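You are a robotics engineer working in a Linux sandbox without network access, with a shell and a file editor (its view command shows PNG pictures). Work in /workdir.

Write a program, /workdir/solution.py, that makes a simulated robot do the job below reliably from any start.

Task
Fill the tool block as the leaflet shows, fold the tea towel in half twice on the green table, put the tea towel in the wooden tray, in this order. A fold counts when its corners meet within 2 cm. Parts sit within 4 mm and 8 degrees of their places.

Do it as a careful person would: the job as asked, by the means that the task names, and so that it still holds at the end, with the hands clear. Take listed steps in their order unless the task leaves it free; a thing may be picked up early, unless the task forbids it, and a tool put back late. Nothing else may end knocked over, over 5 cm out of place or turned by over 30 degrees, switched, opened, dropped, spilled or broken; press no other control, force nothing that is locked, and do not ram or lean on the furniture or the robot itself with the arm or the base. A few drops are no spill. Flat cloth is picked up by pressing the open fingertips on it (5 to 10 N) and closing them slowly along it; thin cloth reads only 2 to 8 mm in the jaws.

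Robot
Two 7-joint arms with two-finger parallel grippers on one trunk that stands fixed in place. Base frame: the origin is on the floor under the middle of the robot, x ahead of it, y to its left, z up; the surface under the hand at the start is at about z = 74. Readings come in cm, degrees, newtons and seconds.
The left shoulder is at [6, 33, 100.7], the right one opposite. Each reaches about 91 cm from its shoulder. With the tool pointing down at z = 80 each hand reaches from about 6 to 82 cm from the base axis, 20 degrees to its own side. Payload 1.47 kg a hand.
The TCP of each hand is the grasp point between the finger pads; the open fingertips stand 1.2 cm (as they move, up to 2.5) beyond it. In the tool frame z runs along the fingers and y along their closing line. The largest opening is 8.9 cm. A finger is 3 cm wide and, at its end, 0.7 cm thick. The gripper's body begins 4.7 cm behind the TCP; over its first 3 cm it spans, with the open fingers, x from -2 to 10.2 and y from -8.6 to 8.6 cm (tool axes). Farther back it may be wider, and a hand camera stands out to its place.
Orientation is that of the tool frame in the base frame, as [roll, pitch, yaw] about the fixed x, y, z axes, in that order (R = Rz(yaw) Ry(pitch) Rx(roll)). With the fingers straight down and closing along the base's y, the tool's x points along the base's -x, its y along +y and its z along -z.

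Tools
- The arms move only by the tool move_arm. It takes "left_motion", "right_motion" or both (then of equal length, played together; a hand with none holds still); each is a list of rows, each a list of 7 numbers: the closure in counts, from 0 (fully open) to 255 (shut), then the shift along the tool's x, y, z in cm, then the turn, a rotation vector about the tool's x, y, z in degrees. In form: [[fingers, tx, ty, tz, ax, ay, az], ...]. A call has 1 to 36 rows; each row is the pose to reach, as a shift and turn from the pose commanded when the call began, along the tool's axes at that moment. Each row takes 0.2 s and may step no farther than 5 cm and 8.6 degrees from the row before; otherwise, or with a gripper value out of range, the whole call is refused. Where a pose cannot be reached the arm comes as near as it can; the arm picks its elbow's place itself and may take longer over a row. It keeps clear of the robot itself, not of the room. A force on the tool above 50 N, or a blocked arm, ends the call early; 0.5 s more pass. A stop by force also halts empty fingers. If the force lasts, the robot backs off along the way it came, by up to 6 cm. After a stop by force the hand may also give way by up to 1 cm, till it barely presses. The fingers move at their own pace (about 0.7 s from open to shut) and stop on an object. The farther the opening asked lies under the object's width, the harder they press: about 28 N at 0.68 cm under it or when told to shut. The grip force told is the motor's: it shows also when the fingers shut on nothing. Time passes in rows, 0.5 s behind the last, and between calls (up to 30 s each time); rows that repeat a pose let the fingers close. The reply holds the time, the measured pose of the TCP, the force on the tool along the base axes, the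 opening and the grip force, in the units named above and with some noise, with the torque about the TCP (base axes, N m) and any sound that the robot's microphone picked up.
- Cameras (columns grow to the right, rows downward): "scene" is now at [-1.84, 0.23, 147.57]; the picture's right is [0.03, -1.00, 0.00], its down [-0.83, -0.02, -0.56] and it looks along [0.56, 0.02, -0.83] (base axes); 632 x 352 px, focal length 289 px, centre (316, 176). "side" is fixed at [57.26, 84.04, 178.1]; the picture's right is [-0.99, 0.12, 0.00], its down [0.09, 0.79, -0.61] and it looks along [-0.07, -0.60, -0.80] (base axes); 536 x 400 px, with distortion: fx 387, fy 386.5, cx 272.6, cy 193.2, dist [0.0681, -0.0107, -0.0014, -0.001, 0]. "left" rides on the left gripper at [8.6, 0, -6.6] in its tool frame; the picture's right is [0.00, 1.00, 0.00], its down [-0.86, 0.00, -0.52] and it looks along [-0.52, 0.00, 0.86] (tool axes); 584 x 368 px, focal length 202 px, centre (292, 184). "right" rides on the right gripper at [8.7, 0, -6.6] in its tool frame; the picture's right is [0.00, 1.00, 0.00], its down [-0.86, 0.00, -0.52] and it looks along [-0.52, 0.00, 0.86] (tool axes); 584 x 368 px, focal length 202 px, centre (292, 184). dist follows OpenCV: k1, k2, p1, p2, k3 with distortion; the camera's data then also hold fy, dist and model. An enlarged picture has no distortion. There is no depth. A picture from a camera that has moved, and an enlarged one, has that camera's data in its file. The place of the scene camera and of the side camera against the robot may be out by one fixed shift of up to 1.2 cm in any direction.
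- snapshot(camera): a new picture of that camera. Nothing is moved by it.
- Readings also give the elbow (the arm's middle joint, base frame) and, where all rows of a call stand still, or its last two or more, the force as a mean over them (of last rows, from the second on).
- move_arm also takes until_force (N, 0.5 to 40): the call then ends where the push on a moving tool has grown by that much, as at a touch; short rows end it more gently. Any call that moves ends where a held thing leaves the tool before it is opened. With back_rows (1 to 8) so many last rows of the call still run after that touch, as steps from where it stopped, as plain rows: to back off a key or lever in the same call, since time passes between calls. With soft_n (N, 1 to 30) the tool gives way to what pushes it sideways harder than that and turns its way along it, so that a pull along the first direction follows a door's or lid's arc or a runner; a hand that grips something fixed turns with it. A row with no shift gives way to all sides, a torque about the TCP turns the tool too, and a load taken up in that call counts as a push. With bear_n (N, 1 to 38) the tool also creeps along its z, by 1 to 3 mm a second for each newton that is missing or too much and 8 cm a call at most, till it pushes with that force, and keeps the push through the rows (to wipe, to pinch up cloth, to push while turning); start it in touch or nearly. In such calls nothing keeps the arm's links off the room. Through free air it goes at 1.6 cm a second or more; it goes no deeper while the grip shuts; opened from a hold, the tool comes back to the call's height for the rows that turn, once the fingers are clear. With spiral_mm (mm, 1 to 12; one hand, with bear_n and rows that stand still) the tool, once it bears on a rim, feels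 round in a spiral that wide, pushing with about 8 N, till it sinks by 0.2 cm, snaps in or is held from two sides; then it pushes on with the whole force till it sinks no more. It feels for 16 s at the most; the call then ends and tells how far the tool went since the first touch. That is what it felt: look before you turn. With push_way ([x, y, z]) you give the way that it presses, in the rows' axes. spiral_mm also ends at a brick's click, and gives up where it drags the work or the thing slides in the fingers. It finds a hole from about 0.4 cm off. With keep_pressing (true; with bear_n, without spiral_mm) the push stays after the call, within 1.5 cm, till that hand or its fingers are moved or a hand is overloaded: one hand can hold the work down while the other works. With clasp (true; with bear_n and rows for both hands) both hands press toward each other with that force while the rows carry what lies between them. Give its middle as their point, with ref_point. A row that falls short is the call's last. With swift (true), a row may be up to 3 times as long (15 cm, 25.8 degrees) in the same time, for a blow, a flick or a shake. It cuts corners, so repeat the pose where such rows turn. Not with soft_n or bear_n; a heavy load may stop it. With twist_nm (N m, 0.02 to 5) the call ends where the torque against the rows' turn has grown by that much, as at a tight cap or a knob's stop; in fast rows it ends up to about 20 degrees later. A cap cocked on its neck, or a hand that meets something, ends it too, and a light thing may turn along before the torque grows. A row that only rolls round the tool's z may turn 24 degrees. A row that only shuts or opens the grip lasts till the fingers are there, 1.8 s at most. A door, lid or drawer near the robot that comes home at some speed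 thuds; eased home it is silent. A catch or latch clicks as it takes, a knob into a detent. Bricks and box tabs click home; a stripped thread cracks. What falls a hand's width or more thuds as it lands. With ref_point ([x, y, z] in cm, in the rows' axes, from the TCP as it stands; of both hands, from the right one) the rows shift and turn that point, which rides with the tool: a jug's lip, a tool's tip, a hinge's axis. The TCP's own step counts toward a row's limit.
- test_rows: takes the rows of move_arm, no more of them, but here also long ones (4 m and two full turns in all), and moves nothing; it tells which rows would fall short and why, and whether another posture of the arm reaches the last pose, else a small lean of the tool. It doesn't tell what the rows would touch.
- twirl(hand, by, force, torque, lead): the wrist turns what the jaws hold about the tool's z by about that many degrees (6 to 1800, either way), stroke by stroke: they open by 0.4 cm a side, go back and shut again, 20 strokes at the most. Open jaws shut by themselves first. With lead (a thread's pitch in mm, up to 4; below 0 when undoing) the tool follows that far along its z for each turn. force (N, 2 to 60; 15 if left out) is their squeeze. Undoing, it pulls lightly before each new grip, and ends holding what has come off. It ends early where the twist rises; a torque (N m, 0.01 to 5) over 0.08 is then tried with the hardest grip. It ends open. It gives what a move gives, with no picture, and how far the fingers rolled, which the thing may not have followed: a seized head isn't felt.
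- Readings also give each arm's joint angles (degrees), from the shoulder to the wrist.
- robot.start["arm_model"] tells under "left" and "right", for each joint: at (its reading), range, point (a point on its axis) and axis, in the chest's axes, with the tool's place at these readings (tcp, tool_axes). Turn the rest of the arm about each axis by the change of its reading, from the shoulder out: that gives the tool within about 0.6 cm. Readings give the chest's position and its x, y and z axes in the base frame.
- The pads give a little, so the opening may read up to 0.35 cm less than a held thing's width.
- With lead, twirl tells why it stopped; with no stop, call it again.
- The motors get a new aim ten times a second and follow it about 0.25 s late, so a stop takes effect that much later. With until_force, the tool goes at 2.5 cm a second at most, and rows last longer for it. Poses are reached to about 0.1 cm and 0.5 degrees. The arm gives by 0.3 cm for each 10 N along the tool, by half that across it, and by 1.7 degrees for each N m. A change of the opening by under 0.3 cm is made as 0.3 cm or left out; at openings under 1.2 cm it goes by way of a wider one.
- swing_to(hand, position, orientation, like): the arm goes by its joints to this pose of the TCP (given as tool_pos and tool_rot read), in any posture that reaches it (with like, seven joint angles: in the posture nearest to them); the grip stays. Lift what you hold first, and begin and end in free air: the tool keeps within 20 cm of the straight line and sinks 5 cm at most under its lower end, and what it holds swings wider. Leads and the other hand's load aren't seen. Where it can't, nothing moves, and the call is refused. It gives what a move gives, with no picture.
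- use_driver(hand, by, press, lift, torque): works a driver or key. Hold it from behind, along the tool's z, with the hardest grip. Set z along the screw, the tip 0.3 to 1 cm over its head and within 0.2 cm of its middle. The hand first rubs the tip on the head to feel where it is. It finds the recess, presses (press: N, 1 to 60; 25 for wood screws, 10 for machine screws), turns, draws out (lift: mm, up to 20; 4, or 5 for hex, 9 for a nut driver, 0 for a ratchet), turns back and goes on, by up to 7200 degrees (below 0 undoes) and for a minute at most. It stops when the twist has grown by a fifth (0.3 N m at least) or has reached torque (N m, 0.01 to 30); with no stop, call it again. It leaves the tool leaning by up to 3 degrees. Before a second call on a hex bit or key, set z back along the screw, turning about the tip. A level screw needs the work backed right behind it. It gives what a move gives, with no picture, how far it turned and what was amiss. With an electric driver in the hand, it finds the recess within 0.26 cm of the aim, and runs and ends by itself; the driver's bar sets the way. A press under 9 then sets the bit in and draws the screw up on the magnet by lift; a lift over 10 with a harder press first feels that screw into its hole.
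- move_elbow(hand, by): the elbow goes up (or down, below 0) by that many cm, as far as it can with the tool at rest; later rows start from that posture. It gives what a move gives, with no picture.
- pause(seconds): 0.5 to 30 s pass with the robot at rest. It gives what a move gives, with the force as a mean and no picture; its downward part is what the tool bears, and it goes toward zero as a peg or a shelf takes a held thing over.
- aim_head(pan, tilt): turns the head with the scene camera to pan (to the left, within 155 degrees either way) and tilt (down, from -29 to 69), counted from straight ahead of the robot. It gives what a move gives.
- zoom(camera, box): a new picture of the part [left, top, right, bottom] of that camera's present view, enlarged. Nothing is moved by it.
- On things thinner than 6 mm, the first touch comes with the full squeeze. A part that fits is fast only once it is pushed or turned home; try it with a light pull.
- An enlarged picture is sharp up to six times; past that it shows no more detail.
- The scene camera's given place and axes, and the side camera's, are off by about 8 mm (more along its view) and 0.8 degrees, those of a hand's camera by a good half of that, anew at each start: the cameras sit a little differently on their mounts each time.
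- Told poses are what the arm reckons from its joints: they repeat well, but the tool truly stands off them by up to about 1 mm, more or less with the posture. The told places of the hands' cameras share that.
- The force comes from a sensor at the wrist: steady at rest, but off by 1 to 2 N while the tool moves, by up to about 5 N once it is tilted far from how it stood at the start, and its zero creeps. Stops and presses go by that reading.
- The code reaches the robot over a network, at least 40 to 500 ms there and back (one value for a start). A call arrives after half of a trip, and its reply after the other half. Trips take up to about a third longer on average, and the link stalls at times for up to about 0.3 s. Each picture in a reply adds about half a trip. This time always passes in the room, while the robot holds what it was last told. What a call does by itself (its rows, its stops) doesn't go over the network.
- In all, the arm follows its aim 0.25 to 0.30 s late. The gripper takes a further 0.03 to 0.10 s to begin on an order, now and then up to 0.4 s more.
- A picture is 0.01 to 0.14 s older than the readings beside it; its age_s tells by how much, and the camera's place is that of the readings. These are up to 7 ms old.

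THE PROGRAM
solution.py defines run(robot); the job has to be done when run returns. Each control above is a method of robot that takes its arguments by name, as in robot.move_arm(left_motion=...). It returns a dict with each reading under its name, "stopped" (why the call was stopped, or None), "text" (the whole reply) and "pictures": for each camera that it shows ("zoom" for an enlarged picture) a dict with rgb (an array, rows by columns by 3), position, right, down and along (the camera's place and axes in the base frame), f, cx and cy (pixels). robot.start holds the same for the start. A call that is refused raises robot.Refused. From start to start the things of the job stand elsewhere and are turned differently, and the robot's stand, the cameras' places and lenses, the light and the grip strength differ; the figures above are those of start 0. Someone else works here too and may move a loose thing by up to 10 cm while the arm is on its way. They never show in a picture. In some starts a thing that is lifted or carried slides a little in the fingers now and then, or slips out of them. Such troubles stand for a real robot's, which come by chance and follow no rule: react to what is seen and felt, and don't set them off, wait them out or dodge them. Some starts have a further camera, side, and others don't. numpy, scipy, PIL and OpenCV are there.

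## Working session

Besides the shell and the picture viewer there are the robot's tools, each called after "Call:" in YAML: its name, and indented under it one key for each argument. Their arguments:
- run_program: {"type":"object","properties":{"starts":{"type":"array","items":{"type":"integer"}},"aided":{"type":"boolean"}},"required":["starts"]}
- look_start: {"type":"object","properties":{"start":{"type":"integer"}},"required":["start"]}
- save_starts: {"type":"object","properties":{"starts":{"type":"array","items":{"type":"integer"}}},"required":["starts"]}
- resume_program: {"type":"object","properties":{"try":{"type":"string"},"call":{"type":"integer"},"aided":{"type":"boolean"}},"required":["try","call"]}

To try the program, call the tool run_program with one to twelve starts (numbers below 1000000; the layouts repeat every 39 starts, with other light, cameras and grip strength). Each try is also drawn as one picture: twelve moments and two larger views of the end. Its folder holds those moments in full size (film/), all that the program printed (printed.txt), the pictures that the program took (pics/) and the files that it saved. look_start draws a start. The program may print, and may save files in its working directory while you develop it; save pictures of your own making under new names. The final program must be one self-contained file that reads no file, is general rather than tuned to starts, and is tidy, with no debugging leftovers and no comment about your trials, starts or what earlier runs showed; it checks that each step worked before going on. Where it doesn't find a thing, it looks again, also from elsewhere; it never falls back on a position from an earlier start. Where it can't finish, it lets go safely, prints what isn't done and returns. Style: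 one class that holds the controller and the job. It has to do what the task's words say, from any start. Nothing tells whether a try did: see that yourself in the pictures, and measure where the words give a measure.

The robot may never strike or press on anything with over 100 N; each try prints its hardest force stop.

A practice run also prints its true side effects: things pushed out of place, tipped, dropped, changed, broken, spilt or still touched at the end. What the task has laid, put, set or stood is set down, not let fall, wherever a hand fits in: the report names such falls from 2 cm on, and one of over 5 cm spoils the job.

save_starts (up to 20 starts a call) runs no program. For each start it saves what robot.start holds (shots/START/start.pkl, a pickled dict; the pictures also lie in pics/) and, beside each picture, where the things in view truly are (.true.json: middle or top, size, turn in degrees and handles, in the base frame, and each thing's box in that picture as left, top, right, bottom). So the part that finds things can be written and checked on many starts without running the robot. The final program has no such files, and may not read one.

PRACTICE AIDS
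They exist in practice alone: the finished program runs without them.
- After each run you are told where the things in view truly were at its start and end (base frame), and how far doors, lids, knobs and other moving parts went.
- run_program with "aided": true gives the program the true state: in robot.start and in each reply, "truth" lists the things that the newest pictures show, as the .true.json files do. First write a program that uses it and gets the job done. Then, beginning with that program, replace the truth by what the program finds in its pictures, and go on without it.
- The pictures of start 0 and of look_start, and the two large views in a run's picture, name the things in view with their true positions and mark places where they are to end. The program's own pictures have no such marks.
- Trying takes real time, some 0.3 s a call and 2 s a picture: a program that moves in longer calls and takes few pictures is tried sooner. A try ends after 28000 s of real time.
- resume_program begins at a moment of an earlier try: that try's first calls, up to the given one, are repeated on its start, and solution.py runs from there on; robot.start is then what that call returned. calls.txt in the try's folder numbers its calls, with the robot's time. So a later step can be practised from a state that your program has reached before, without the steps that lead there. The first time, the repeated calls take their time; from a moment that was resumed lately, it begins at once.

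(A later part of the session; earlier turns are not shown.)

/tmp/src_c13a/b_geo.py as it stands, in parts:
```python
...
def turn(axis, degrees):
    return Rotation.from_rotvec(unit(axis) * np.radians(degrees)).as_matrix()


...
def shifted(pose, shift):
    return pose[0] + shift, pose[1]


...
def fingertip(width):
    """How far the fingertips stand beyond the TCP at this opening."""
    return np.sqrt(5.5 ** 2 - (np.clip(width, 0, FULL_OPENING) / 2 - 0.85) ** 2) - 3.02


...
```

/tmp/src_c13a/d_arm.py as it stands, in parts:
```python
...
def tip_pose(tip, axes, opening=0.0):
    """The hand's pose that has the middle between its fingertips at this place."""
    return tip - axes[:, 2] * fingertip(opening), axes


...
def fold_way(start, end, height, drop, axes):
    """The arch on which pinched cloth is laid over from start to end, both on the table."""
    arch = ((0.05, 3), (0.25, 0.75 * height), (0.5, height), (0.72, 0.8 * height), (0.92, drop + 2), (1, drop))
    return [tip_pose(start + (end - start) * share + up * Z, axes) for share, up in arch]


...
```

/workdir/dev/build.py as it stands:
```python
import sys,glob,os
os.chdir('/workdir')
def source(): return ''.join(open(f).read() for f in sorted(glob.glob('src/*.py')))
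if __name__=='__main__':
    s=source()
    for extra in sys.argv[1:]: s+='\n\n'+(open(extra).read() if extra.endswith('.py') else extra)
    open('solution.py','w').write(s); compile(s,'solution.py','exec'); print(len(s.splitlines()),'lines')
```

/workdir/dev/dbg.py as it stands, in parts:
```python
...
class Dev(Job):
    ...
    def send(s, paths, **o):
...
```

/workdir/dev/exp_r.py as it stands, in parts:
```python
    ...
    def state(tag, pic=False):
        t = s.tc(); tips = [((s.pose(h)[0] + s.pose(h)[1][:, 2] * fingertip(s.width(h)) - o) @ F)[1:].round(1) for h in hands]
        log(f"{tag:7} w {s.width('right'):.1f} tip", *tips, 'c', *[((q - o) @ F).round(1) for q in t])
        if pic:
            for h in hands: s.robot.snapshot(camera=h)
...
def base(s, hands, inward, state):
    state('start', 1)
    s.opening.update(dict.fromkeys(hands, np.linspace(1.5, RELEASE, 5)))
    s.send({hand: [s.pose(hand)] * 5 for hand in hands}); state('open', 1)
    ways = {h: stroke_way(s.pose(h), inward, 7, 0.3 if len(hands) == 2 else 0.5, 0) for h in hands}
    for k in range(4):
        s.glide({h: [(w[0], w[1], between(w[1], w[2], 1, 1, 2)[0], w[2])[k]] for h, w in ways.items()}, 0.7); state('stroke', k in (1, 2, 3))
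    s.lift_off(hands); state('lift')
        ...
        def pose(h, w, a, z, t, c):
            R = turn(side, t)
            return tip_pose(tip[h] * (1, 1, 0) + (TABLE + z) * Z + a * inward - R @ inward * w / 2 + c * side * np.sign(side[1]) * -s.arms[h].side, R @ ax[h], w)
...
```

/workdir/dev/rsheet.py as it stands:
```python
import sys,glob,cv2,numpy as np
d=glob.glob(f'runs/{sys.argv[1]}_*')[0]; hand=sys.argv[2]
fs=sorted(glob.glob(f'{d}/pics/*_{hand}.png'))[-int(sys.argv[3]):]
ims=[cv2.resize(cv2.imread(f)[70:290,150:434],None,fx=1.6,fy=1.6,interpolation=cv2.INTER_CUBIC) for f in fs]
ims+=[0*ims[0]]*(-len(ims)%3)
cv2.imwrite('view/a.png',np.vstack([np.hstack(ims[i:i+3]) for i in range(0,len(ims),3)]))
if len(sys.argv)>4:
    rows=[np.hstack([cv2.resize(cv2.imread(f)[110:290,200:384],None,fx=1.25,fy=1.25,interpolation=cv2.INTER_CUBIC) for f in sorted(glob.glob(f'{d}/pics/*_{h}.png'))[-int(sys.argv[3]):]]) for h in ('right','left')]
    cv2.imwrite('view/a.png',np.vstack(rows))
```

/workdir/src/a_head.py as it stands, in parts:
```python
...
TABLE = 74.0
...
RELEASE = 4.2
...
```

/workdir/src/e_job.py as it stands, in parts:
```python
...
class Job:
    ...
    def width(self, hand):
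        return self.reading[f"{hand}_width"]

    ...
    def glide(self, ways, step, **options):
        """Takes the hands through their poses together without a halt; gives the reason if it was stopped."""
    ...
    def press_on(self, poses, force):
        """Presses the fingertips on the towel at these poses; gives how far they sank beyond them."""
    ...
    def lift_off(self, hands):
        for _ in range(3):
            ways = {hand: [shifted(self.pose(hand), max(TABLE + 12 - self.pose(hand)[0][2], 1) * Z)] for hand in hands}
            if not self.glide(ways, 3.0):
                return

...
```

```bash
cd /workdir && cat runs/081_*/log.txt; python dev/rsheet.py 081 right 6 both
```

```text
start   w 0.2 tip [4.6 1.3] [4.4 1.4] c [0.  0.  0.1] [-1.7  6.9  1.4] [-38.6   6.8   2.3] [-40.1   1.    0.1]
step    w 0.2 tip [4.6 1.2] [4.3 1.2] c [ 0.2 -0.1  0.1] [-1.9  6.7  2.4] [-38.8   6.4   2.6] [-40.    1.    0.1]
step    w 4.2 tip [5.4 2.2] [5.2 2.3] c [ 0.1 -0.2  0.1] [-1.2  7.3  0.5] [-39.6   6.8   2.3] [-40.    1.    0.1]
step    w 4.2 tip [4.6 1. ] [4.4 1. ] c [ 0.1 -0.2  0.1] [-1.2  7.3  0.5] [-39.6   6.9   2.1] [-40.    1.    0.1]
step    w 4.2 tip [2.2 1. ] [1.9 1. ] c [ 0.1 -0.2  0.1] [-1.2  5.3  0.6] [-39.    5.9   1.7] [-39.9   0.9   0.1]
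step    w 4.2 tip [-0.3  1. ] [-0.5  1. ] c [ 0.2 -0.3  0.1] [-1.5  3.3  1.9] [-39.6   2.3   2.2] [-39.5  -1.8   0.1]
step    w 4.2 tip [-2.4  1. ] [-2.6  1. ] c [0.2 0.  0.1] [-1.5 -1.1  2.4] [-39.5  -0.7   2.8] [-39.   -4.3   0.1]
lift    w 4.2 tip [-2.4  9.7] [-2.5  9.7] c [0.2 0.  0.1] [-0.9 -2.4  1.4] [-39.7   1.1   0.6] [-39.   -4.3   0.1]
[19 p12 t47] END real 41 cpu 1
```

View /workdir/view/a.png

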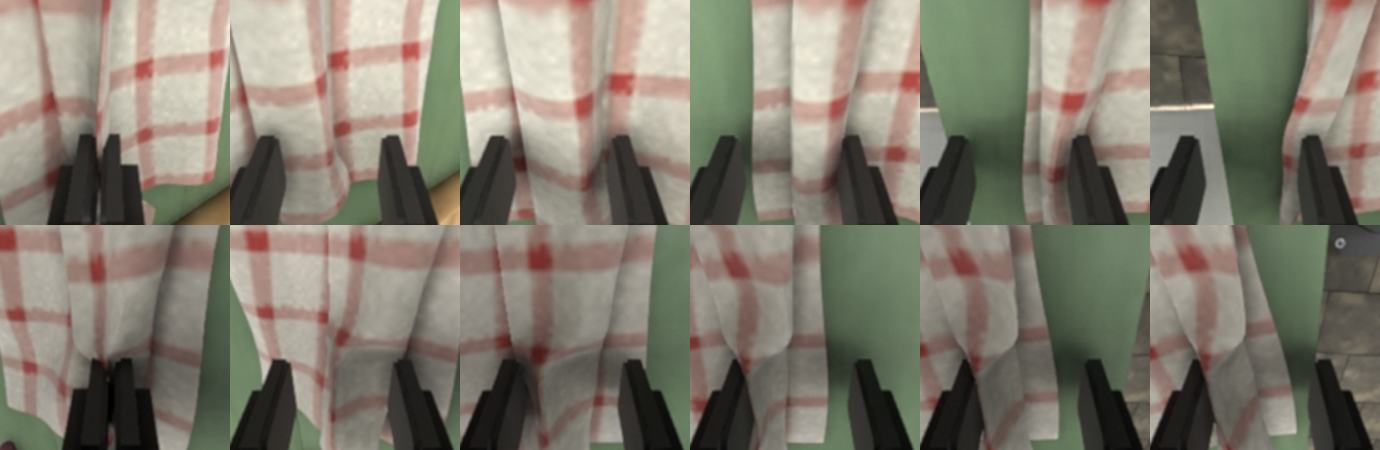

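```bash
cd /workdir && cat >> dev/exp_r.py <<'E'
def fold(conv_mid, conv_end, length=20.1):
    def variant(s, hands, inward, state):
        side = np.cross(Z, inward); side = side * np.sign(side[1]); ways = {}
        for h in hands:
            p, R = s.pose(h); sd = s.arms[h].side; start = (p + R[:, 2] * fingertip(0)) * (1, 1, 0) + TABLE * Z
            end = start + inward * (length + 0.5 + 0.95 - 0.15 * sd) - 0.65 * side - conv_end * sd * side
            w = fold_way(start, end, 10, 1.2, R)
            ways[h] = [shifted(q, -k * conv_mid * sd * side) for q, k in zip(w, (.5, 1, 1, 1, .5, 0))]
        s.glide({h: w[:3] for h, w in ways.items()}, 1.5); state('top', 1)
        s.glide({h: w[3:] for h, w in ways.items()}, 1.5)
        base(s, hands, inward, state)
    return variant
E
python dev/build.py dev/dbg.py dev/exp_r.py 'VARIANT=fold(0,.6)' dev/resume.py
```

```text
2356 lines
```

Call:
resume_program:
  try: "075_start27334"
  call: 13
  aided: true

```text
start 27334: the program ran to its end; ended at 45 s after 22 calls; force stops 0; side effects: none; picture: runs/082_start27334/film.png
truly, at the start (base frame, cm): tool block middle [65.9, 32.2, 76.0], turned 109.0 degrees; little spade middle [46.3, 25.1, 74.7], turned 178.0 degrees; little rake middle [36.3, 31.2, 74.7], turned 174.0 degrees; little tamper middle [50.6, 27.9, 74.7], turned 176.0 degrees; little brush middle [40.8, 24.5, 74.7], turned 178.0 degrees; little dibber middle [54.3, 28.2, 74.7], turned 178.0 degrees; gravel vial middle [76.1, 5.0, 77.0], turned -73.0 degrees; sand vial middle [83.4, -3.8, 77.0], turned -116.0 degrees; charcoal vial middle [70.3, 3.6, 77.0], turned 59.0 degrees; chalk vial middle [73.9, -19.2, 77.0], turned -122.0 degrees; bark vial middle [63.3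, 13.9, 77.0], turned 174.0 degrees; tea towel middle [49.7, -8.4, 74.1], its own corners [[34.8, -28.9, 74.1], [63.0, -29.1, 74.1], [63.9, 11.2, 74.1], [35.7, 11.4, 74.1]], 100% lying open; green table top [71.5, -5.0, 74.0], turned 90.0 degrees; wooden tray top [56.6, -45.0, 74.5], turned 93.0 degrees
truly, at the end (base frame, cm): tool block middle [65.9, 32.2, 76.0], turned 109.0 degrees; little spade middle [46.3, 25.1, 74.7], turned 178.0 degrees; little rake middle [36.3, 31.2, 74.7], turned 174.0 degrees; little tamper middle [50.6, 27.9, 74.7], turned 176.0 degrees; little brush middle [40.8, 24.5, 74.7], turned 178.0 degrees; little dibber middle [54.3, 28.2, 74.7], turned 178.0 degrees; gravel vial middle [76.1, 5.0, 77.0], turned -73.0 degrees; sand vial middle [83.4, -3.8, 77.0], turned -116.0 degrees; charcoal vial middle [70.3, 3.6, 77.0], turned 59.0 degrees; chalk vial middle [73.9, -19.2, 77.0], turned -122.0 degrees; bark vial middle [63.3, 13.9, 77.0], turned 174.0 degrees; tea towel middle [42.1, -8.5, 74.3], its own corners [[36.4, -29.0, 74.1], [35.0, -27.5, 75.0], [32.7, 8.9, 74.9], [36.0, 10.7, 74.1]], 52% lying open; green table top [71.5, -5.0, 74.0], turned 90.0 degrees; wooden tray top [56.6, -45.0, 74.5], turned 93.0 degrees; wooden tray middle [56.6, -45.0, 75.4], turned -87.0 degrees
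```

```bash
cd /workdir && python dev/build.py dev/dbg.py dev/exp_r.py 'VARIANT=fold(0,-.6)' dev/resume.py
```

```text
2356 lines
```

Call:
resume_program:
  try: "075_start27334"
  call: 13
  aided: true

```text
start 27334: the program ran to its end; ended at 47 s after 22 calls; force stops 0; side effects: none; picture: runs/083_start27334/film.png
truly, at the start (base frame, cm): tool block middle [65.9, 32.2, 76.0], turned 109.0 degrees; little spade middle [46.3, 25.1, 74.7], turned 178.0 degrees; little rake middle [36.3, 31.2, 74.7], turned 174.0 degrees; little tamper middle [50.6, 27.9, 74.7], turned 176.0 degrees; little brush middle [40.8, 24.5, 74.7], turned 178.0 degrees; little dibber middle [54.3, 28.2, 74.7], turned 178.0 degrees; gravel vial middle [76.1, 5.0, 77.0], turned -73.0 degrees; sand vial middle [83.4, -3.8, 77.0], turned -116.0 degrees; charcoal vial middle [70.3, 3.6, 77.0], turned 59.0 degrees; chalk vial middle [73.9, -19.2, 77.0], turned -122.0 degrees; bark vial middle [63.3, 13.9, 77.0], turned 174.0 degrees; tea towel middle [49.7, -8.4, 74.1], its own corners [[34.8, -28.9, 74.1], [63.0, -29.1, 74.1], [63.9, 11.2, 74.1], [35.7, 11.4, 74.1]], 100% lying open; green table top [71.5, -5.0, 74.0], turned 90.0 degrees; wooden tray top [56.6, -45.0, 74.5], turned 93.0 degrees
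truly, at the end (base frame, cm): tool block middle [65.9, 32.2, 76.0], turned 109.0 degrees; little spade middle [46.3, 25.1, 74.7], turned 178.0 degrees; little rake middle [36.3, 31.2, 74.7], turned 174.0 degrees; little tamper middle [50.6, 27.9, 74.7], turned 176.0 degrees; little brush middle [40.8, 24.5, 74.7], turned 178.0 degrees; little dibber middle [54.3, 28.2, 74.7], turned 178.0 degrees; gravel vial middle [76.1, 5.0, 77.0], turned -73.0 degrees; sand vial middle [83.4, -3.8, 77.0], turned -116.0 degrees; charcoal vial middle [70.3, 3.6, 77.0], turned 59.0 degrees; chalk vial middle [73.9, -19.2, 77.0], turned -122.0 degrees; bark vial middle [63.3, 13.9, 77.0], turned 174.0 degrees; tea towel middle [42.5, -8.4, 74.3], its own corners [[36.1, -28.6, 74.1], [34.7, -27.1, 74.6], [34.5, 10.5, 74.6], [37.6, 11.2, 74.1]], 55% lying open; green table top [71.5, -5.0, 74.0], turned 90.0 degrees; wooden tray top [56.6, -45.0, 74.5], turned 93.0 degrees; wooden tray middle [56.6, -45.0, 75.4], turned -87.0 degrees
```

```bash
cd /workdir && cat runs/082_*/log.txt runs/083_*/log.txt; python dev/rsheet.py 082 right 6 both; cp view/a.png /tmp/a1.png;  python dev/rsheet.py 083 right 6 both; python -c "
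import cv2,numpy as np
cv2.imwrite('view/a.png',np.vstack([cv2.imread('/tmp/a1.png'),cv2.imread('view/a.png')]))"
```

```text
top     w 0.2 tip [14. 10.] [13.8 10. ] c [-0.   0.2  0.1] [-3.3 16.8 10.2] [-39.4  15.9  10.3] [-40.3  -0.1   0.1]
start   w 0.3 tip [3.2 1.2] [2.9 1.2] c [-0.1 -0.2  0.1] [-2.3  5.2  1.4] [-38.8   4.7   1.1] [-39.9  -1.3   0.1]
open    w 4.2 tip [3.2 1.3] [2.9 1.3] c [0.  0.  0.1] [-1.6  5.2  0.8] [-39.5   4.    0.4] [-39.9  -1.3   0.1]
stroke  w 4.2 tip [2.8 0.9] [2.5 1. ] c [0.  0.  0.1] [-1.6  5.2  0.8] [-39.5   4.    0.4] [-39.9  -1.3   0.1]
stroke  w 4.2 tip [0.7 1. ] [0.5 1. ] c [0.1 0.  0.1] [-2.1  4.4  2.3] [-39.2   1.1   0.7] [-39.7  -1.7   0.1]
stroke  w 4.2 tip [-1.5  1. ] [-1.8  1.1] c [0.1 0.  0.1] [-1.7 -0.5  2.3] [-38.2  -3.    1.6] [-39.6  -1.9   0.1]
stroke  w 4.2 tip [-3.8  1. ] [-4.1  1.1] c [0.1 0.  0.1] [-1.4 -1.4  1. ] [-37.6  -4.8   1.3] [-39.6  -1.8   0.1]
lift    w 4.2 tip [-3.8  9.7] [-4.1  9.7] c [0.1 0.  0.1] [-1.4 -1.4  1. ] [-37.6  -5.    0.9] [-39.6  -1.8   0.1]
[20 p12 t45] END real 63 cpu 1
top     w 0.2 tip [13.9 10. ] [13.9 10. ] c [-0.   0.1  0.1] [-3.2 16.9 10.2] [-39.8  15.7  10.5] [-40.3  -0.1   0.1]
start   w 0.3 tip [3.3 1.3] [3.1 1.4] c [-0.2 -0.4  0.1] [-1.3  5.4  1.5] [-40.1   3.9   1.2] [-40.1  -0.1   0.1]
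open    w 4.2 tip [3.3 1.4] [3.2 1.6] c [-0.3 -0.3  0.1] [-1.5  5.2  0.7] [-40.    3.6   0.4] [-40.1  -0.2   0.1]
stroke  w 4.2 tip [2.8 0.9] [2.5 1. ] c [-0.3 -0.3  0.1] [-1.5  5.2  0.7] [-40.    3.6   0.4] [-40.1  -0.2   0.1]
stroke  w 4.2 tip [0.8 1.1] [0.7 1.3] c [-0.3 -0.3  0.1] [-1.9  4.8  1.3] [-39.9   1.8   1.7] [-40.1  -0.2   0.1]
stroke  w 4.2 tip [-1.5  1.1] [-1.6  1.2] c [-0.3 -0.3  0.1] [-2.1 -0.3  2.3] [-39.5  -1.4   2. ] [-40.1  -0.2   0.1]
stroke  w 4.2 tip [-3.7  1.1] [-3.8  1.2] c [-0.3 -0.3  0.1] [-1.6 -1.7  1. ] [-39.1  -3.2   1.2] [-40.1  -0.2   0.1]
lift    w 4.2 tip [-3.7  9.6] [-3.8  9.7] c [-0.3 -0.3  0.1] [-1.7 -1.8  0.6] [-39.3  -3.3   0.6] [-40.1  -0.2   0.1]
[20 p12 t47] END real 64 cpu 1
```

View /workdir/view/a.png

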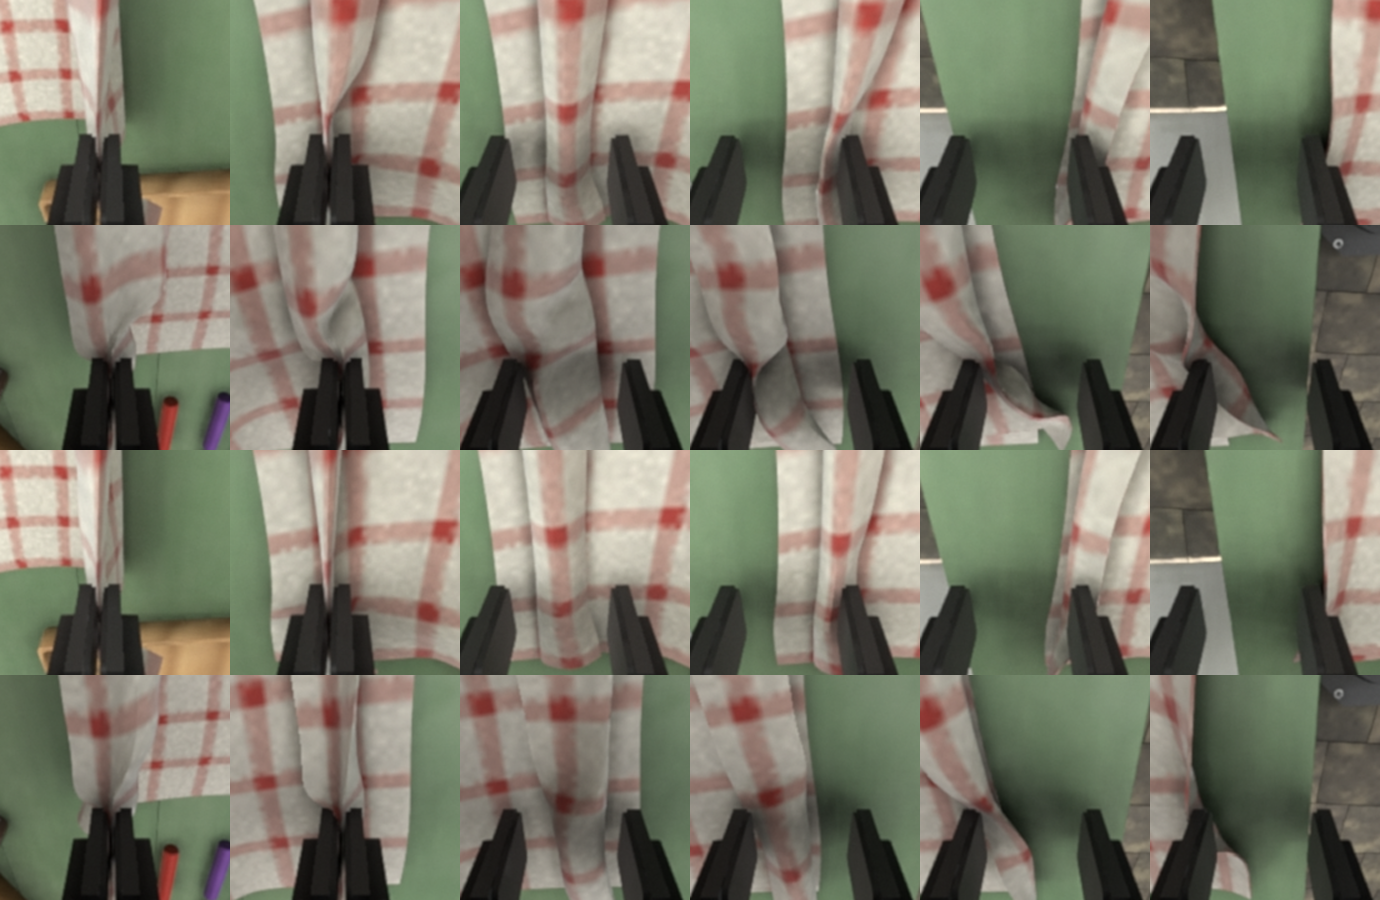

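```bash
cd /workdir && cat >> dev/exp_r.py <<'E'
def spread(back=5.0, rise=0.55, wide=8.4, pics=True, press=5):
    def variant(s, hands, inward, state):
        state('start')
        base_z = 0.42 if len(hands) == 2 else 0.84
        tip = {h: (s.pose(h)[0] + s.pose(h)[1][:, 2] * fingertip(s.width(h))) * (1, 1, 0) + TABLE * Z for h in hands}; ax = {h: s.pose(h)[1] for h in hands}
        s.opening.update(dict.fromkeys(hands, np.linspace(1.5, RELEASE, 5)))
        s.send({hand: [s.pose(hand)] * 5 for hand in hands}); state('open')
        edges = {h: Record(spot=tip[h] - back * inward + base_z * Z, inward=-inward, axes=ax[h], step=rise) for h in hands}
        def pose(h, w):
            e = edges[h]; tilt = np.clip(np.arcsin(rise / (w + 0.7)), 0, 0.26); R = turn(np.cross(inward, Z), np.degrees(tilt))
            return tip_pose(e.spot + R @ inward * (w / 2 + 0.35), R @ e.axes, w)
        s.glide({h: [shifted(s.pose(h), 2.5 * Z)] for h in hands}, 1.5)
        s.opening.update(dict.fromkeys(hands, 1.3))
        s.glide({h: [shifted(pose(h, 1.3), 3 * Z)] for h in hands}, 1.0)
        sunk = s.press_on({h: pose(h, 1.3) for h in hands}, press); state('press', pics)
        for ws in np.array_split(np.linspace(1.3, wide, 17)[1:], 4 if pics else 1):
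            s.opening.update(dict.fromkeys(hands, ws))
            s.send({h: [shifted(pose(h, w), s.pose(h)[0][2] * Z - pose(h, s.width(h))[0][2] * Z) for w in ws] for h in hands}, bear_n=press); state('spread', pics)
        s.lift_off(hands); state('lift', pics)
    return variant
E
python dev/build.py dev/dbg.py dev/exp_r.py 'VARIANT=spread()' dev/resume.py
```

```text
2376 lines
```

Call:
resume_program:
  try: "075_start27334"
  call: 14
  aided: true

```text
start 27334: the program ran to its end; ended at 51 s after 24 calls; force stops 0; side effects: none; picture: runs/084_start27334/film.png
truly, at the start (base frame, cm): tool block middle [65.9, 32.2, 76.0], turned 109.0 degrees; little spade middle [46.3, 25.1, 74.7], turned 178.0 degrees; little rake middle [36.3, 31.2, 74.7], turned 174.0 degrees; little tamper middle [50.6, 27.9, 74.7], turned 176.0 degrees; little brush middle [40.8, 24.5, 74.7], turned 178.0 degrees; little dibber middle [54.3, 28.2, 74.7], turned 178.0 degrees; gravel vial middle [76.1, 5.0, 77.0], turned -73.0 degrees; sand vial middle [83.4, -3.8, 77.0], turned -116.0 degrees; charcoal vial middle [70.3, 3.6, 77.0], turned 59.0 degrees; chalk vial middle [73.9, -19.2, 77.0], turned -122.0 degrees; bark vial middle [63.3, 13.9, 77.0], turned 174.0 degrees; tea towel middle [49.7, -8.4, 74.1], its own corners [[34.8, -28.9, 74.1], [63.0, -29.1, 74.1], [63.9, 11.2, 74.1], [35.7, 11.4, 74.1]], 100% lying open; green table top [71.5, -5.0, 74.0], turned 90.0 degrees; wooden tray top [56.6, -45.0, 74.5], turned 93.0 degrees
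truly, at the end (base frame, cm): tool block middle [65.9, 32.2, 76.0], turned 109.0 degrees; little spade middle [46.3, 25.1, 74.7], turned 178.0 degrees; little rake middle [36.3, 31.2, 74.7], turned 174.0 degrees; little tamper middle [50.6, 27.9, 74.7], turned 176.0 degrees; little brush middle [40.8, 24.5, 74.7], turned 178.0 degrees; little dibber middle [54.3, 28.2, 74.7], turned 178.0 degrees; gravel vial middle [76.1, 5.0, 77.0], turned -73.0 degrees; sand vial middle [83.4, -3.8, 77.0], turned -116.0 degrees; charcoal vial middle [70.3, 3.6, 77.0], turned 59.0 degrees; chalk vial middle [73.9, -19.2, 77.0], turned -122.0 degrees; bark vial middle [63.3, 13.9, 77.0], turned 174.0 degrees; tea towel middle [42.1, -8.4, 74.3], its own corners [[35.8, -28.7, 74.1], [33.4, -27.6, 74.5], [35.7, 11.6, 74.4], [38.1, 11.3, 74.1]], 56% lying open; green table top [71.5, -5.0, 74.0], turned 90.0 degrees; wooden tray top [56.6, -45.0, 74.5], turned 93.0 degrees; wooden tray middle [56.6, -45.0, 75.4], turned -87.0 degrees
```

```bash
cd /workdir && cat runs/084_*/log.txt; python dev/rsheet.py 084 right 6 both
```

```text
start   w 0.2 tip [4.6 1.3] [4.4 1.4] c [0.  0.  0.1] [-1.7  6.9  1.4] [-38.6   6.8   2.3] [-40.1   1.    0.1]
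open    w 4.2 tip [4.7 1.4] [4.3 1.4] c [-0.2 -0.   0.1] [-1.7  6.8  0.4] [-40.    6.5   1.6] [-40.1   1.    0.1]
press   w 1.3 tip [8.4 0.5] [8.3 0.5] c [-0.2 -0.   0.1] [-1.7  6.8  0.4] [-39.9   6.4   0.7] [-40.1   1.    0.1]
spread  w 3.1 tip [7.7 0.4] [7.5 0.5] c [-0.2  0.1  0.1] [-1.6  6.5  0.6] [-40.1   5.8   1. ] [-40.2   1.1   0.1]
spread  w 4.8 tip [6.8 0.5] [6.8 0.5] c [-0.1  0.3  0.1] [-1.3  4.9  1.1] [-40.1   3.9   1.7] [-40.1   1.2   0.1]
spread  w 6.6 tip [6.1 0.5] [5.7 0.6] c [-0.1  0.5  0.1] [-2.4  3.3  2.6] [-40.2   2.3   2. ] [-40.2   1.4   0.1]
spread  w 8.4 tip [5.1 0.5] [4.8 0.6] c [-0.1  0.4  0.1] [-1.9 -0.2  2.6] [-40.    0.9   2.1] [-40.2   1.5   0.1]
lift    w 8.4 tip [ 5.1 10.5] [ 4.8 10.6] c [-0.1  0.4  0.1] [-1.1 -2.   0.5] [-40.4  -1.    0.4] [-40.2   1.4   0.1]
[22 p12 t51] END real 48 cpu 1
```

View /workdir/view/a.png

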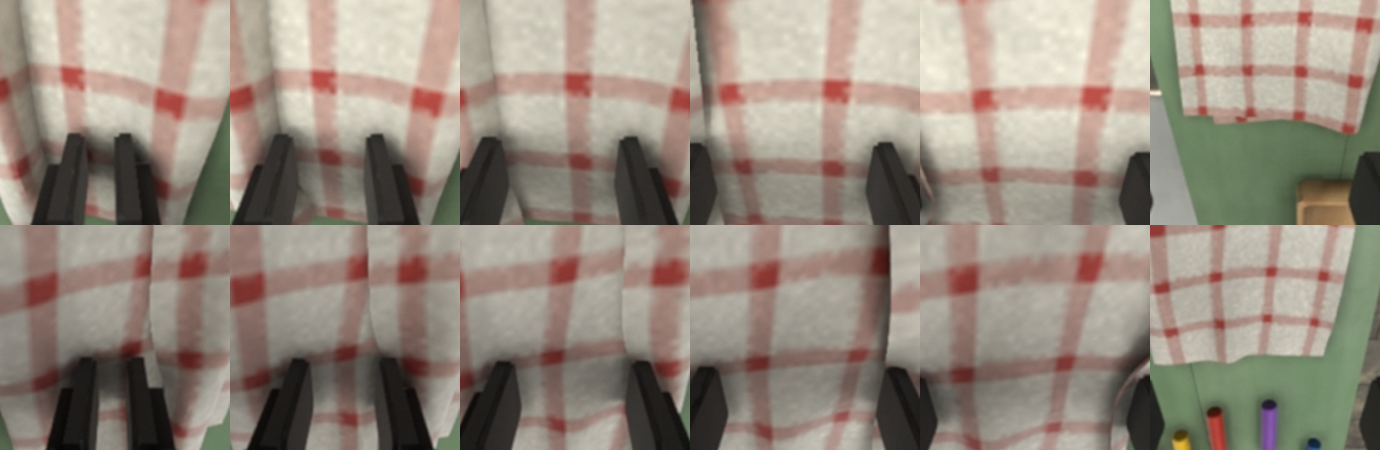

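```bash
cd /workdir && python dev/build.py dev/dbg.py dev/exp_r.py 'VARIANT=spread()' dev/resume.py
```

```text
2376 lines
```

Call:
resume_program:
  try: "075_start27317"
  call: 14
  aided: true

```text
start 27317: the program ran to its end; ended at 56 s after 24 calls; force stops 0; side effects: none; picture: runs/085_start27317/film.png
truly, at the start (base frame, cm): tool block middle [60.4, 34.0, 76.0], turned 89.0 degrees; little spade middle [41.3, 24.9, 74.7], turned 177.0 degrees; little rake middle [29.7, 31.9, 74.7], turned -178.0 degrees; little tamper middle [47.7, 32.5, 74.7], turned 180.0 degrees; little brush middle [35.5, 21.5, 74.7], turned -180.0 degrees; little dibber middle [51.8, 24.8, 74.7], turned -178.0 degrees; gravel vial middle [63.9, -0.8, 77.0], turned -85.0 degrees; sand vial middle [77.4, -2.9, 77.0], turned -58.0 degrees; charcoal vial middle [64.5, -13.1, 77.0], turned 17.0 degrees; chalk vial middle [76.5, 9.6, 77.0], turned 17.0 degrees; bark vial middle [69.5, 9.4, 77.0], turned 97.0 degrees; tea towel middle [42.7, -6.4, 74.1], its own corners [[26.8, -26.0, 74.1], [54.9, -27.7, 74.1], [57.9, 12.4, 74.1], [29.8, 14.1, 74.1]], 100% lying open; green table top [66.5, -5.0, 74.0], turned 90.0 degrees; wooden tray top [48.5, -48.0, 74.5], turned 84.0 degrees; wooden tray middle [48.5, -48.0, 75.4], turned -96.0 degrees
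truly, at the end (base frame, cm): tool block middle [60.4, 34.0, 76.0], turned 89.0 degrees; little spade middle [41.3, 24.9, 74.7], turned 177.0 degrees; little rake middle [29.7, 31.9, 74.7], turned -178.0 degrees; little tamper middle [47.7, 32.5, 74.7], turned 180.0 degrees; little brush middle [35.5, 21.5, 74.7], turned -180.0 degrees; little dibber middle [51.8, 24.8, 74.7], turned -178.0 degrees; gravel vial middle [63.9, -0.8, 77.0], turned -85.0 degrees; sand vial middle [77.4, -2.9, 77.0], turned -58.0 degrees; charcoal vial middle [64.5, -13.1, 77.0], turned 17.0 degrees; chalk vial middle [76.5, 9.6, 77.0], turned 17.0 degrees; bark vial middle [69.5, 9.4, 77.0], turned 97.0 degrees; tea towel middle [38.9, -6.7, 74.3], its own corners [[30.1, -26.5, 74.1], [30.6, -26.3, 75.0], [34.1, 13.3, 74.8], [34.5, 13.5, 74.1]], 52% lying open; green table top [66.5, -5.0, 74.0], turned 90.0 degrees; wooden tray top [48.5, -48.0, 74.5], turned 84.0 degrees; wooden tray middle [48.5, -48.0, 75.4], turned -96.0 degrees
```

Call:
resume_program:
  try: "075_start27333"
  call: 16
  aided: true

```text
start 27333: the program ran to its end; ended at 62 s after 24 calls; force stops 0; side effects: none; picture: runs/086_start27333/film.png
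truly, at the start (base frame, cm): tool block middle [56.0, 39.9, 76.0], turned -100.0 degrees; little spade middle [35.7, 34.4, 74.7], turned 175.0 degrees; little rake middle [27.2, 32.8, 74.7], turned 179.0 degrees; little tamper middle [40.3, 38.9, 74.7], turned 179.0 degrees; little brush middle [31.2, 35.1, 74.7], turned -179.0 degrees; little dibber middle [44.5, 42.8, 74.7], turned -173.0 degrees; gravel vial middle [58.8, -2.3, 77.0], turned 80.0 degrees; sand vial middle [57.5, 7.6, 77.0], turned -68.0 degrees; charcoal vial middle [63.7, 14.4, 77.0], turned 44.0 degrees; chalk vial middle [59.4, 21.7, 77.0], turned -107.0 degrees; bark vial middle [64.0, 4.2, 77.0], turned 153.0 degrees; tea towel middle [39.9, 3.8, 74.1], its own corners [[24.9, -16.6, 74.1], [53.1, -16.9, 74.1], [54.2, 23.3, 74.1], [26.0, 23.7, 74.1]], 100% lying open; green table top [61.5, 5.0, 74.0], turned 90.0 degrees; wooden tray top [52.1, -38.8, 74.5], turned 104.0 degrees; tool block leaflet middle [82.6, 30.3, 87.3], turned -98.0 degrees
truly, at the end (base frame, cm): tool block middle [56.0, 39.9, 76.0], turned -100.0 degrees; little spade middle [35.7, 34.4, 74.7], turned 175.0 degrees; little rake middle [27.2, 32.8, 74.7], turned 179.0 degrees; little tamper middle [40.3, 38.9, 74.7], turned 179.0 degrees; little brush middle [31.2, 35.1, 74.7], turned -179.0 degrees; little dibber middle [44.5, 42.8, 74.7], turned -173.0 degrees; gravel vial middle [58.8, -2.3, 77.0], turned 80.0 degrees; sand vial middle [57.5, 7.6, 77.0], turned -68.0 degrees; charcoal vial middle [63.7, 14.4, 77.0], turned 44.0 degrees; chalk vial middle [59.4, 21.7, 77.0], turned -107.0 degrees; bark vial middle [64.0, 4.2, 77.0], turned 153.0 degrees; tea towel middle [37.0, 3.4, 74.3], its own corners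 [[29.5, -16.9, 74.1], [29.7, -16.6, 74.9], [30.7, 23.0, 74.6], [31.4, 23.3, 74.1]], 53% lying open; green table top [61.5, 5.0, 74.0], turned 90.0 degrees; wooden tray top [52.1, -38.8, 74.5], turned 104.0 degrees; wooden tray middle [52.1, -38.8, 75.4], turned -76.0 degrees
```

```bash
cd /workdir && cat runs/085_*/log.txt runs/086_*/log.txt; python dev/rsheet.py 085 right 7 both; cp view/a.png /tmp/a1.png;  python dev/rsheet.py 086 right 7 both; python -c "
import cv2,numpy as np
cv2.imwrite('view/a.png',np.vstack([cv2.imread('/tmp/a1.png'),cv2.imread('view/a.png')])[:,:920])"
```

```text
start   w 0.2 tip [4.4 1.3] [4.1 1.1] c [0.  0.  0.1] [-1.1  6.2  1.7] [-39.8   5.9   1.6] [-40.3   1.2   0.1]
open    w 4.2 tip [4.5 1.3] [4.1 1.2] c [0.  0.  0.1] [-0.4  1.   1.7] [-39.9   1.8   1.9] [-40.2   1.2   0.1]
press   w 1.2 tip [8.3 0.5] [8.  0.5] c [0.  0.  0.1] [-0.2  0.6  1. ] [-40.    0.8   0.9] [-40.2   1.2   0.1]
spread  w 3.1 tip [7.6 0.5] [7.2 0.5] c [-0.   0.1  0.1] [-0.2  0.6  1. ] [-40.1   0.9   0.9] [-40.3   1.3   0.1]
spread  w 4.8 tip [6.7 0.6] [6.4 0.5] c [-0.   0.2  0.1] [-0.3  0.7  1. ] [-40.    1.1   0.9] [-40.2   1.4   0.1]
spread  w 6.7 tip [5.8 0.6] [5.4 0.6] c [-0.   0.3  0.1] [-0.3  0.7  0.7] [-40.    1.    0.7] [-40.3   1.4   0.1]
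spread  w 8.5 tip [4.9 0.6] [4.6 0.6] c [-0.1  0.3  0.1] [-0.4  0.8  0.9] [-40.    1.1   0.8] [-40.3   1.5   0.1]
lift    w 8.4 tip [ 4.8 10.5] [ 4.5 10.6] c [-0.   0.1  0.1] [-0.2  0.6  1. ] [-40.    1.    0.8] [-40.2   1.4   0.1]
[22 p12 t56] END real 41 cpu 1
start   w 0.2 tip [3.9 1.2] [3.7 1.1] c [0.  0.  0.1] [-1.2  6.1  1.6] [-39.8   5.2   1.5] [-40.3   0.7   0.1]
open    w 4.2 tip [3.9 1.3] [3.8 1.2] c [0.  0.  0.1] [-0.5  0.8  1.8] [-40.    1.3   1.9] [-40.3   0.7   0.1]
press   w 1.3 tip [7.8 0.4] [7.6 0.5] c [0.  0.  0.1] [-0.4  0.3  1. ] [-39.9   0.1   0.7] [-40.3   0.7   0.1]
spread  w 3.0 tip [7.  0.4] [6.9 0.5] c [-0.   0.1  0.1] [-0.4  0.4  1. ] [-39.9   0.1   0.7] [-40.3   0.8   0.1]
spread  w 4.9 tip [6.2 0.5] [6.  0.5] c [-0.   0.2  0.1] [-0.4  0.5  1. ] [-39.9   0.3   0.7] [-40.3   0.9   0.1]
spread  w 6.6 tip [5.4 0.5] [5.1 0.5] c [-0.1  0.4  0.1] [-0.4  0.5  0.6] [-39.9   0.4   0.5] [-40.4   1.1   0.1]
spread  w 8.5 tip [4.3 0.5] [4.1 0.5] c [-0.1  0.3  0.1] [-0.4  0.4  0.8] [-39.9   0.3   0.6] [-40.3   1.    0.1]
lift    w 8.4 tip [ 4.2 10.6] [ 4.2 10.7] c [-0.1  0.2  0.1] [-0.4  0.4  0.9] [-40.    0.2   0.6] [-40.3   0.9   0.1]
[22 p12 t62] END real 53 cpu 1
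```

View /workdir/view/a.png

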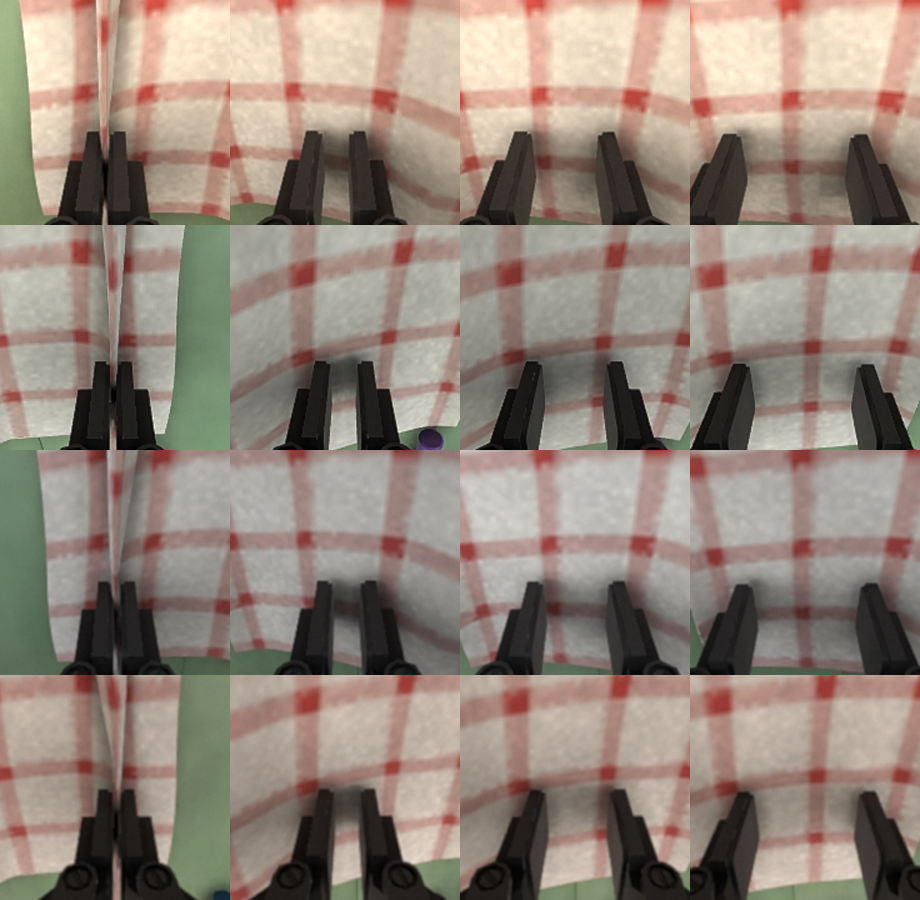

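```bash
cd /workdir && cat >> dev/exp_r.py <<'E'
def watch(stretch=0, height=10, length=20.1):
    def variant(s, hands, inward, state):
        side = np.cross(Z, inward); side = side * np.sign(side[1]); ways = {}
        state('drawn')
        if stretch: s.glide({h: [shifted(s.pose(h), stretch * s.arms[h].side * side)] for h in hands}, 0.3); state('stretch', 1)
        for h in hands:
            p, R = s.pose(h); sd = s.arms[h].side; start = (p + R[:, 2] * fingertip(0)) * (1, 1, 0) + TABLE * Z
            end = start + inward * (length + 0.5 + 0.95 - 0.15 * sd) - 0.65 * side + (0.15 - stretch) * sd * side
            ways[h] = fold_way(start, end, height, 1.2, R)
        for a, b in ((0, 1), (1, 2), (2, 3), (3, 6)):
            s.glide({h: w[a:b] for h, w in ways.items()}, 1.5); state('arch', 1)
        s.opening.update(dict.fromkeys(hands, np.linspace(1.5, RELEASE, 5)))
        s.send({hand: [s.pose(hand)] * 5 for hand in hands}); state('open')
    return variant
E
python dev/build.py dev/dbg.py dev/exp_r.py 'VARIANT=watch()' dev/resume.py; cat > dev/rs2.py <<'E'
import sys,glob,cv2,numpy as np
rows=[]
for r in sys.argv[2:]:
    d=glob.glob(f'runs/{r}_*')[0]
    for h in ('right','left'):
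        rows.append(np.hstack([cv2.imread(f)[0:250,172:412] for f in sorted(glob.glob(f'{d}/pics/*_{h}.png'))[-int(sys.argv[1]):]]))
cv2.imwrite('view/a.png',np.vstack(rows))
E
```

```text
2390 lines
```

Call:
resume_program:
  try: "075_start27334"
  call: 13
  aided: true

```text
start 27334: the program ran to its end; ended at 39 s after 15 calls; force stops 0; side effects: tea towel is still touched; picture: runs/087_start27334/film.png
truly, at the start (base frame, cm): tool block middle [65.9, 32.2, 76.0], turned 109.0 degrees; little spade middle [46.3, 25.1, 74.7], turned 178.0 degrees; little rake middle [36.3, 31.2, 74.7], turned 174.0 degrees; little tamper middle [50.6, 27.9, 74.7], turned 176.0 degrees; little brush middle [40.8, 24.5, 74.7], turned 178.0 degrees; little dibber middle [54.3, 28.2, 74.7], turned 178.0 degrees; gravel vial middle [76.1, 5.0, 77.0], turned -73.0 degrees; sand vial middle [83.4, -3.8, 77.0], turned -116.0 degrees; charcoal vial middle [70.3, 3.6, 77.0], turned 59.0 degrees; chalk vial middle [73.9, -19.2, 77.0], turned -122.0 degrees; bark vial middle [63.3, 13.9, 77.0], turned 174.0 degrees; tea towel middle [49.7, -8.4, 74.1], its own corners [[34.8, -28.9, 74.1], [63.0, -29.1, 74.1], [63.9, 11.2, 74.1], [35.7, 11.4, 74.1]], 100% lying open; green table top [71.5, -5.0, 74.0], turned 90.0 degrees; wooden tray top [56.6, -45.0, 74.5], turned 93.0 degrees
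truly, at the end (base frame, cm): tool block middle [65.9, 32.2, 76.0], turned 109.0 degrees; little spade middle [46.3, 25.1, 74.7], turned 178.0 degrees; little rake middle [36.3, 31.2, 74.7], turned 174.0 degrees; little tamper middle [50.6, 27.9, 74.7], turned 176.0 degrees; little brush middle [40.8, 24.5, 74.7], turned 178.0 degrees; little dibber middle [54.3, 28.2, 74.7], turned 178.0 degrees; gravel vial middle [76.1, 5.0, 77.0], turned -73.0 degrees; sand vial middle [83.4, -3.8, 77.0], turned -116.0 degrees; charcoal vial middle [70.3, 3.6, 77.0], turned 59.0 degrees; chalk vial middle [73.9, -19.2, 77.0], turned -122.0 degrees; bark vial middle [63.3, 13.9, 77.0], turned 174.0 degrees; tea towel middle [42.6, -8.3, 74.5], its own corners [[35.5, -28.6, 74.1], [42.0, -27.2, 74.4], [42.9, 11.1, 75.3], [37.9, 11.4, 74.1]], 45% lying open; green table top [71.5, -5.0, 74.0], turned 90.0 degrees; wooden tray top [56.6, -45.0, 74.5], turned 93.0 degrees; wooden tray middle [56.6, -45.0, 75.4], turned -87.0 degrees
```

Call:
resume_program:
  try: "075_start27317"
  call: 13
  aided: true

```text
start 27317: the program ran to its end; ended at 44 s after 15 calls; force stops 0; side effects: tea towel is still touched; picture: runs/088_start27317/film.png
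truly, at the start (base frame, cm): tool block middle [60.4, 34.0, 76.0], turned 89.0 degrees; little spade middle [41.3, 24.9, 74.7], turned 177.0 degrees; little rake middle [29.7, 31.9, 74.7], turned -178.0 degrees; little tamper middle [47.7, 32.5, 74.7], turned 180.0 degrees; little brush middle [35.5, 21.5, 74.7], turned -180.0 degrees; little dibber middle [51.8, 24.8, 74.7], turned -178.0 degrees; gravel vial middle [63.9, -0.8, 77.0], turned -85.0 degrees; sand vial middle [77.4, -2.9, 77.0], turned -58.0 degrees; charcoal vial middle [64.5, -13.1, 77.0], turned 17.0 degrees; chalk vial middle [76.5, 9.6, 77.0], turned 17.0 degrees; bark vial middle [69.5, 9.4, 77.0], turned 97.0 degrees; tea towel middle [42.7, -6.4, 74.1], its own corners [[26.8, -26.0, 74.1], [54.9, -27.7, 74.1], [57.9, 12.4, 74.1], [29.8, 14.1, 74.1]], 100% lying open; green table top [66.5, -5.0, 74.0], turned 90.0 degrees; wooden tray top [48.5, -48.0, 74.5], turned 84.0 degrees; wooden tray middle [48.5, -48.0, 75.4], turned -96.0 degrees
truly, at the end (base frame, cm): tool block middle [60.4, 34.0, 76.0], turned 89.0 degrees; little spade middle [41.3, 24.9, 74.7], turned 177.0 degrees; little rake middle [29.7, 31.9, 74.7], turned -178.0 degrees; little tamper middle [47.7, 32.5, 74.7], turned 180.0 degrees; little brush middle [35.5, 21.5, 74.7], turned -180.0 degrees; little dibber middle [51.8, 24.8, 74.7], turned -178.0 degrees; gravel vial middle [63.9, -0.8, 77.0], turned -85.0 degrees; sand vial middle [77.4, -2.9, 77.0], turned -58.0 degrees; charcoal vial middle [64.5, -13.1, 77.0], turned 17.0 degrees; chalk vial middle [76.5, 9.6, 77.0], turned 17.0 degrees; bark vial middle [69.5, 9.4, 77.0], turned 97.0 degrees; tea towel middle [38.7, -6.7, 74.4], its own corners [[30.0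, -26.5, 74.1], [30.8, -26.2, 75.7], [34.7, 13.1, 75.9], [34.3, 13.5, 74.1]], 51% lying open; green table top [66.5, -5.0, 74.0], turned 90.0 degrees; wooden tray top [48.5, -48.0, 74.5], turned 84.0 degrees; wooden tray middle [48.5, -48.0, 75.4], turned -96.0 degrees
```

```bash
cd /workdir && cat runs/087_*/log.txt runs/088_*/log.txt; python dev/rs2.py 5 087 088
```

```text
drawn   w 0.2 tip [24.6  0.2] [24.7  0.3] c [0.  0.  0.1] [-2.6 27.1  0.2] [-39.8  26.7   0.5] [-40.2  -0.1   0.1]
arch    w 0.2 tip [23.5  2.9] [23.6  3. ] c [0.  0.  0.1] [-2.6 25.9  3.1] [-40.2  24.9   3.2] [-40.2  -0.1   0.1]
arch    w 0.2 tip [19.3  7.5] [19.2  7.5] c [-0.   0.1  0.1] [-3.  22.1  7.8] [-39.3  21.6   8.1] [-40.3  -0.1   0.1]
arch    w 0.2 tip [14. 10.] [13.9 10. ] c [-0.   0.2  0.1] [-2.8 16.7 10.2] [-39.3  16.2  10.6] [-40.3  -0.1   0.1]
arch    w 0.2 tip [3.3 1.3] [3.  1.3] c [-0.1 -0.9  0.1] [-2.1  5.5  1.4] [-39.9   4.2   1.6] [-40.1  -0.2   0.1]
open    w 4.2 tip [3.3 1.4] [3.  1.5] c [-0.3 -0.9  0.1] [-1.9  5.5  0.4] [-40.1   5.1   1.3] [-40.3   0.1   0.1]
[13 p8 t39] END real 34 cpu 1
drawn   w 0.2 tip [25.   0.3] [24.9  0.5] c [0.  0.  0.1] [-1.5 27.2  0.5] [-39.4  27.2   0.4] [-40.2   0.2   0.1]
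arch    w 0.2 tip [24.  3.] [23.8  2.9] c [0.  0.  0.1] [-1.3 25.8  3.2] [-39.5  26.    3.2] [-40.2   0.2   0.1]
arch    w 0.2 tip [19.7  7.5] [19.5  7.4] c [ 0.1 -0.1  0.1] [-1.  21.4  7.8] [-39.3  21.8   7.8] [-40.2   0.4   0.1]
arch    w 0.2 tip [14.3 10. ] [14.1 10. ] c [ 0.1 -0.3  0.1] [-1.  16.2 10.5] [-39.4  16.1  10.2] [-40.1   0.5   0.1]
arch    w 0.2 tip [3.7 1.1] [3.3 1.1] c [ 0.4 -0.7  0.1] [-0.6  5.4  1.7] [-39.5   4.9   1.4] [-40.    0.6   0.1]
open    w 4.2 tip [3.7 1.3] [3.2 1.2] c [ 0.4 -0.7  0.1] [-0.   0.1  1.7] [-39.5   1.    1.9] [-39.9   0.6   0.1]
[13 p8 t44] END real 33 cpu 1
```

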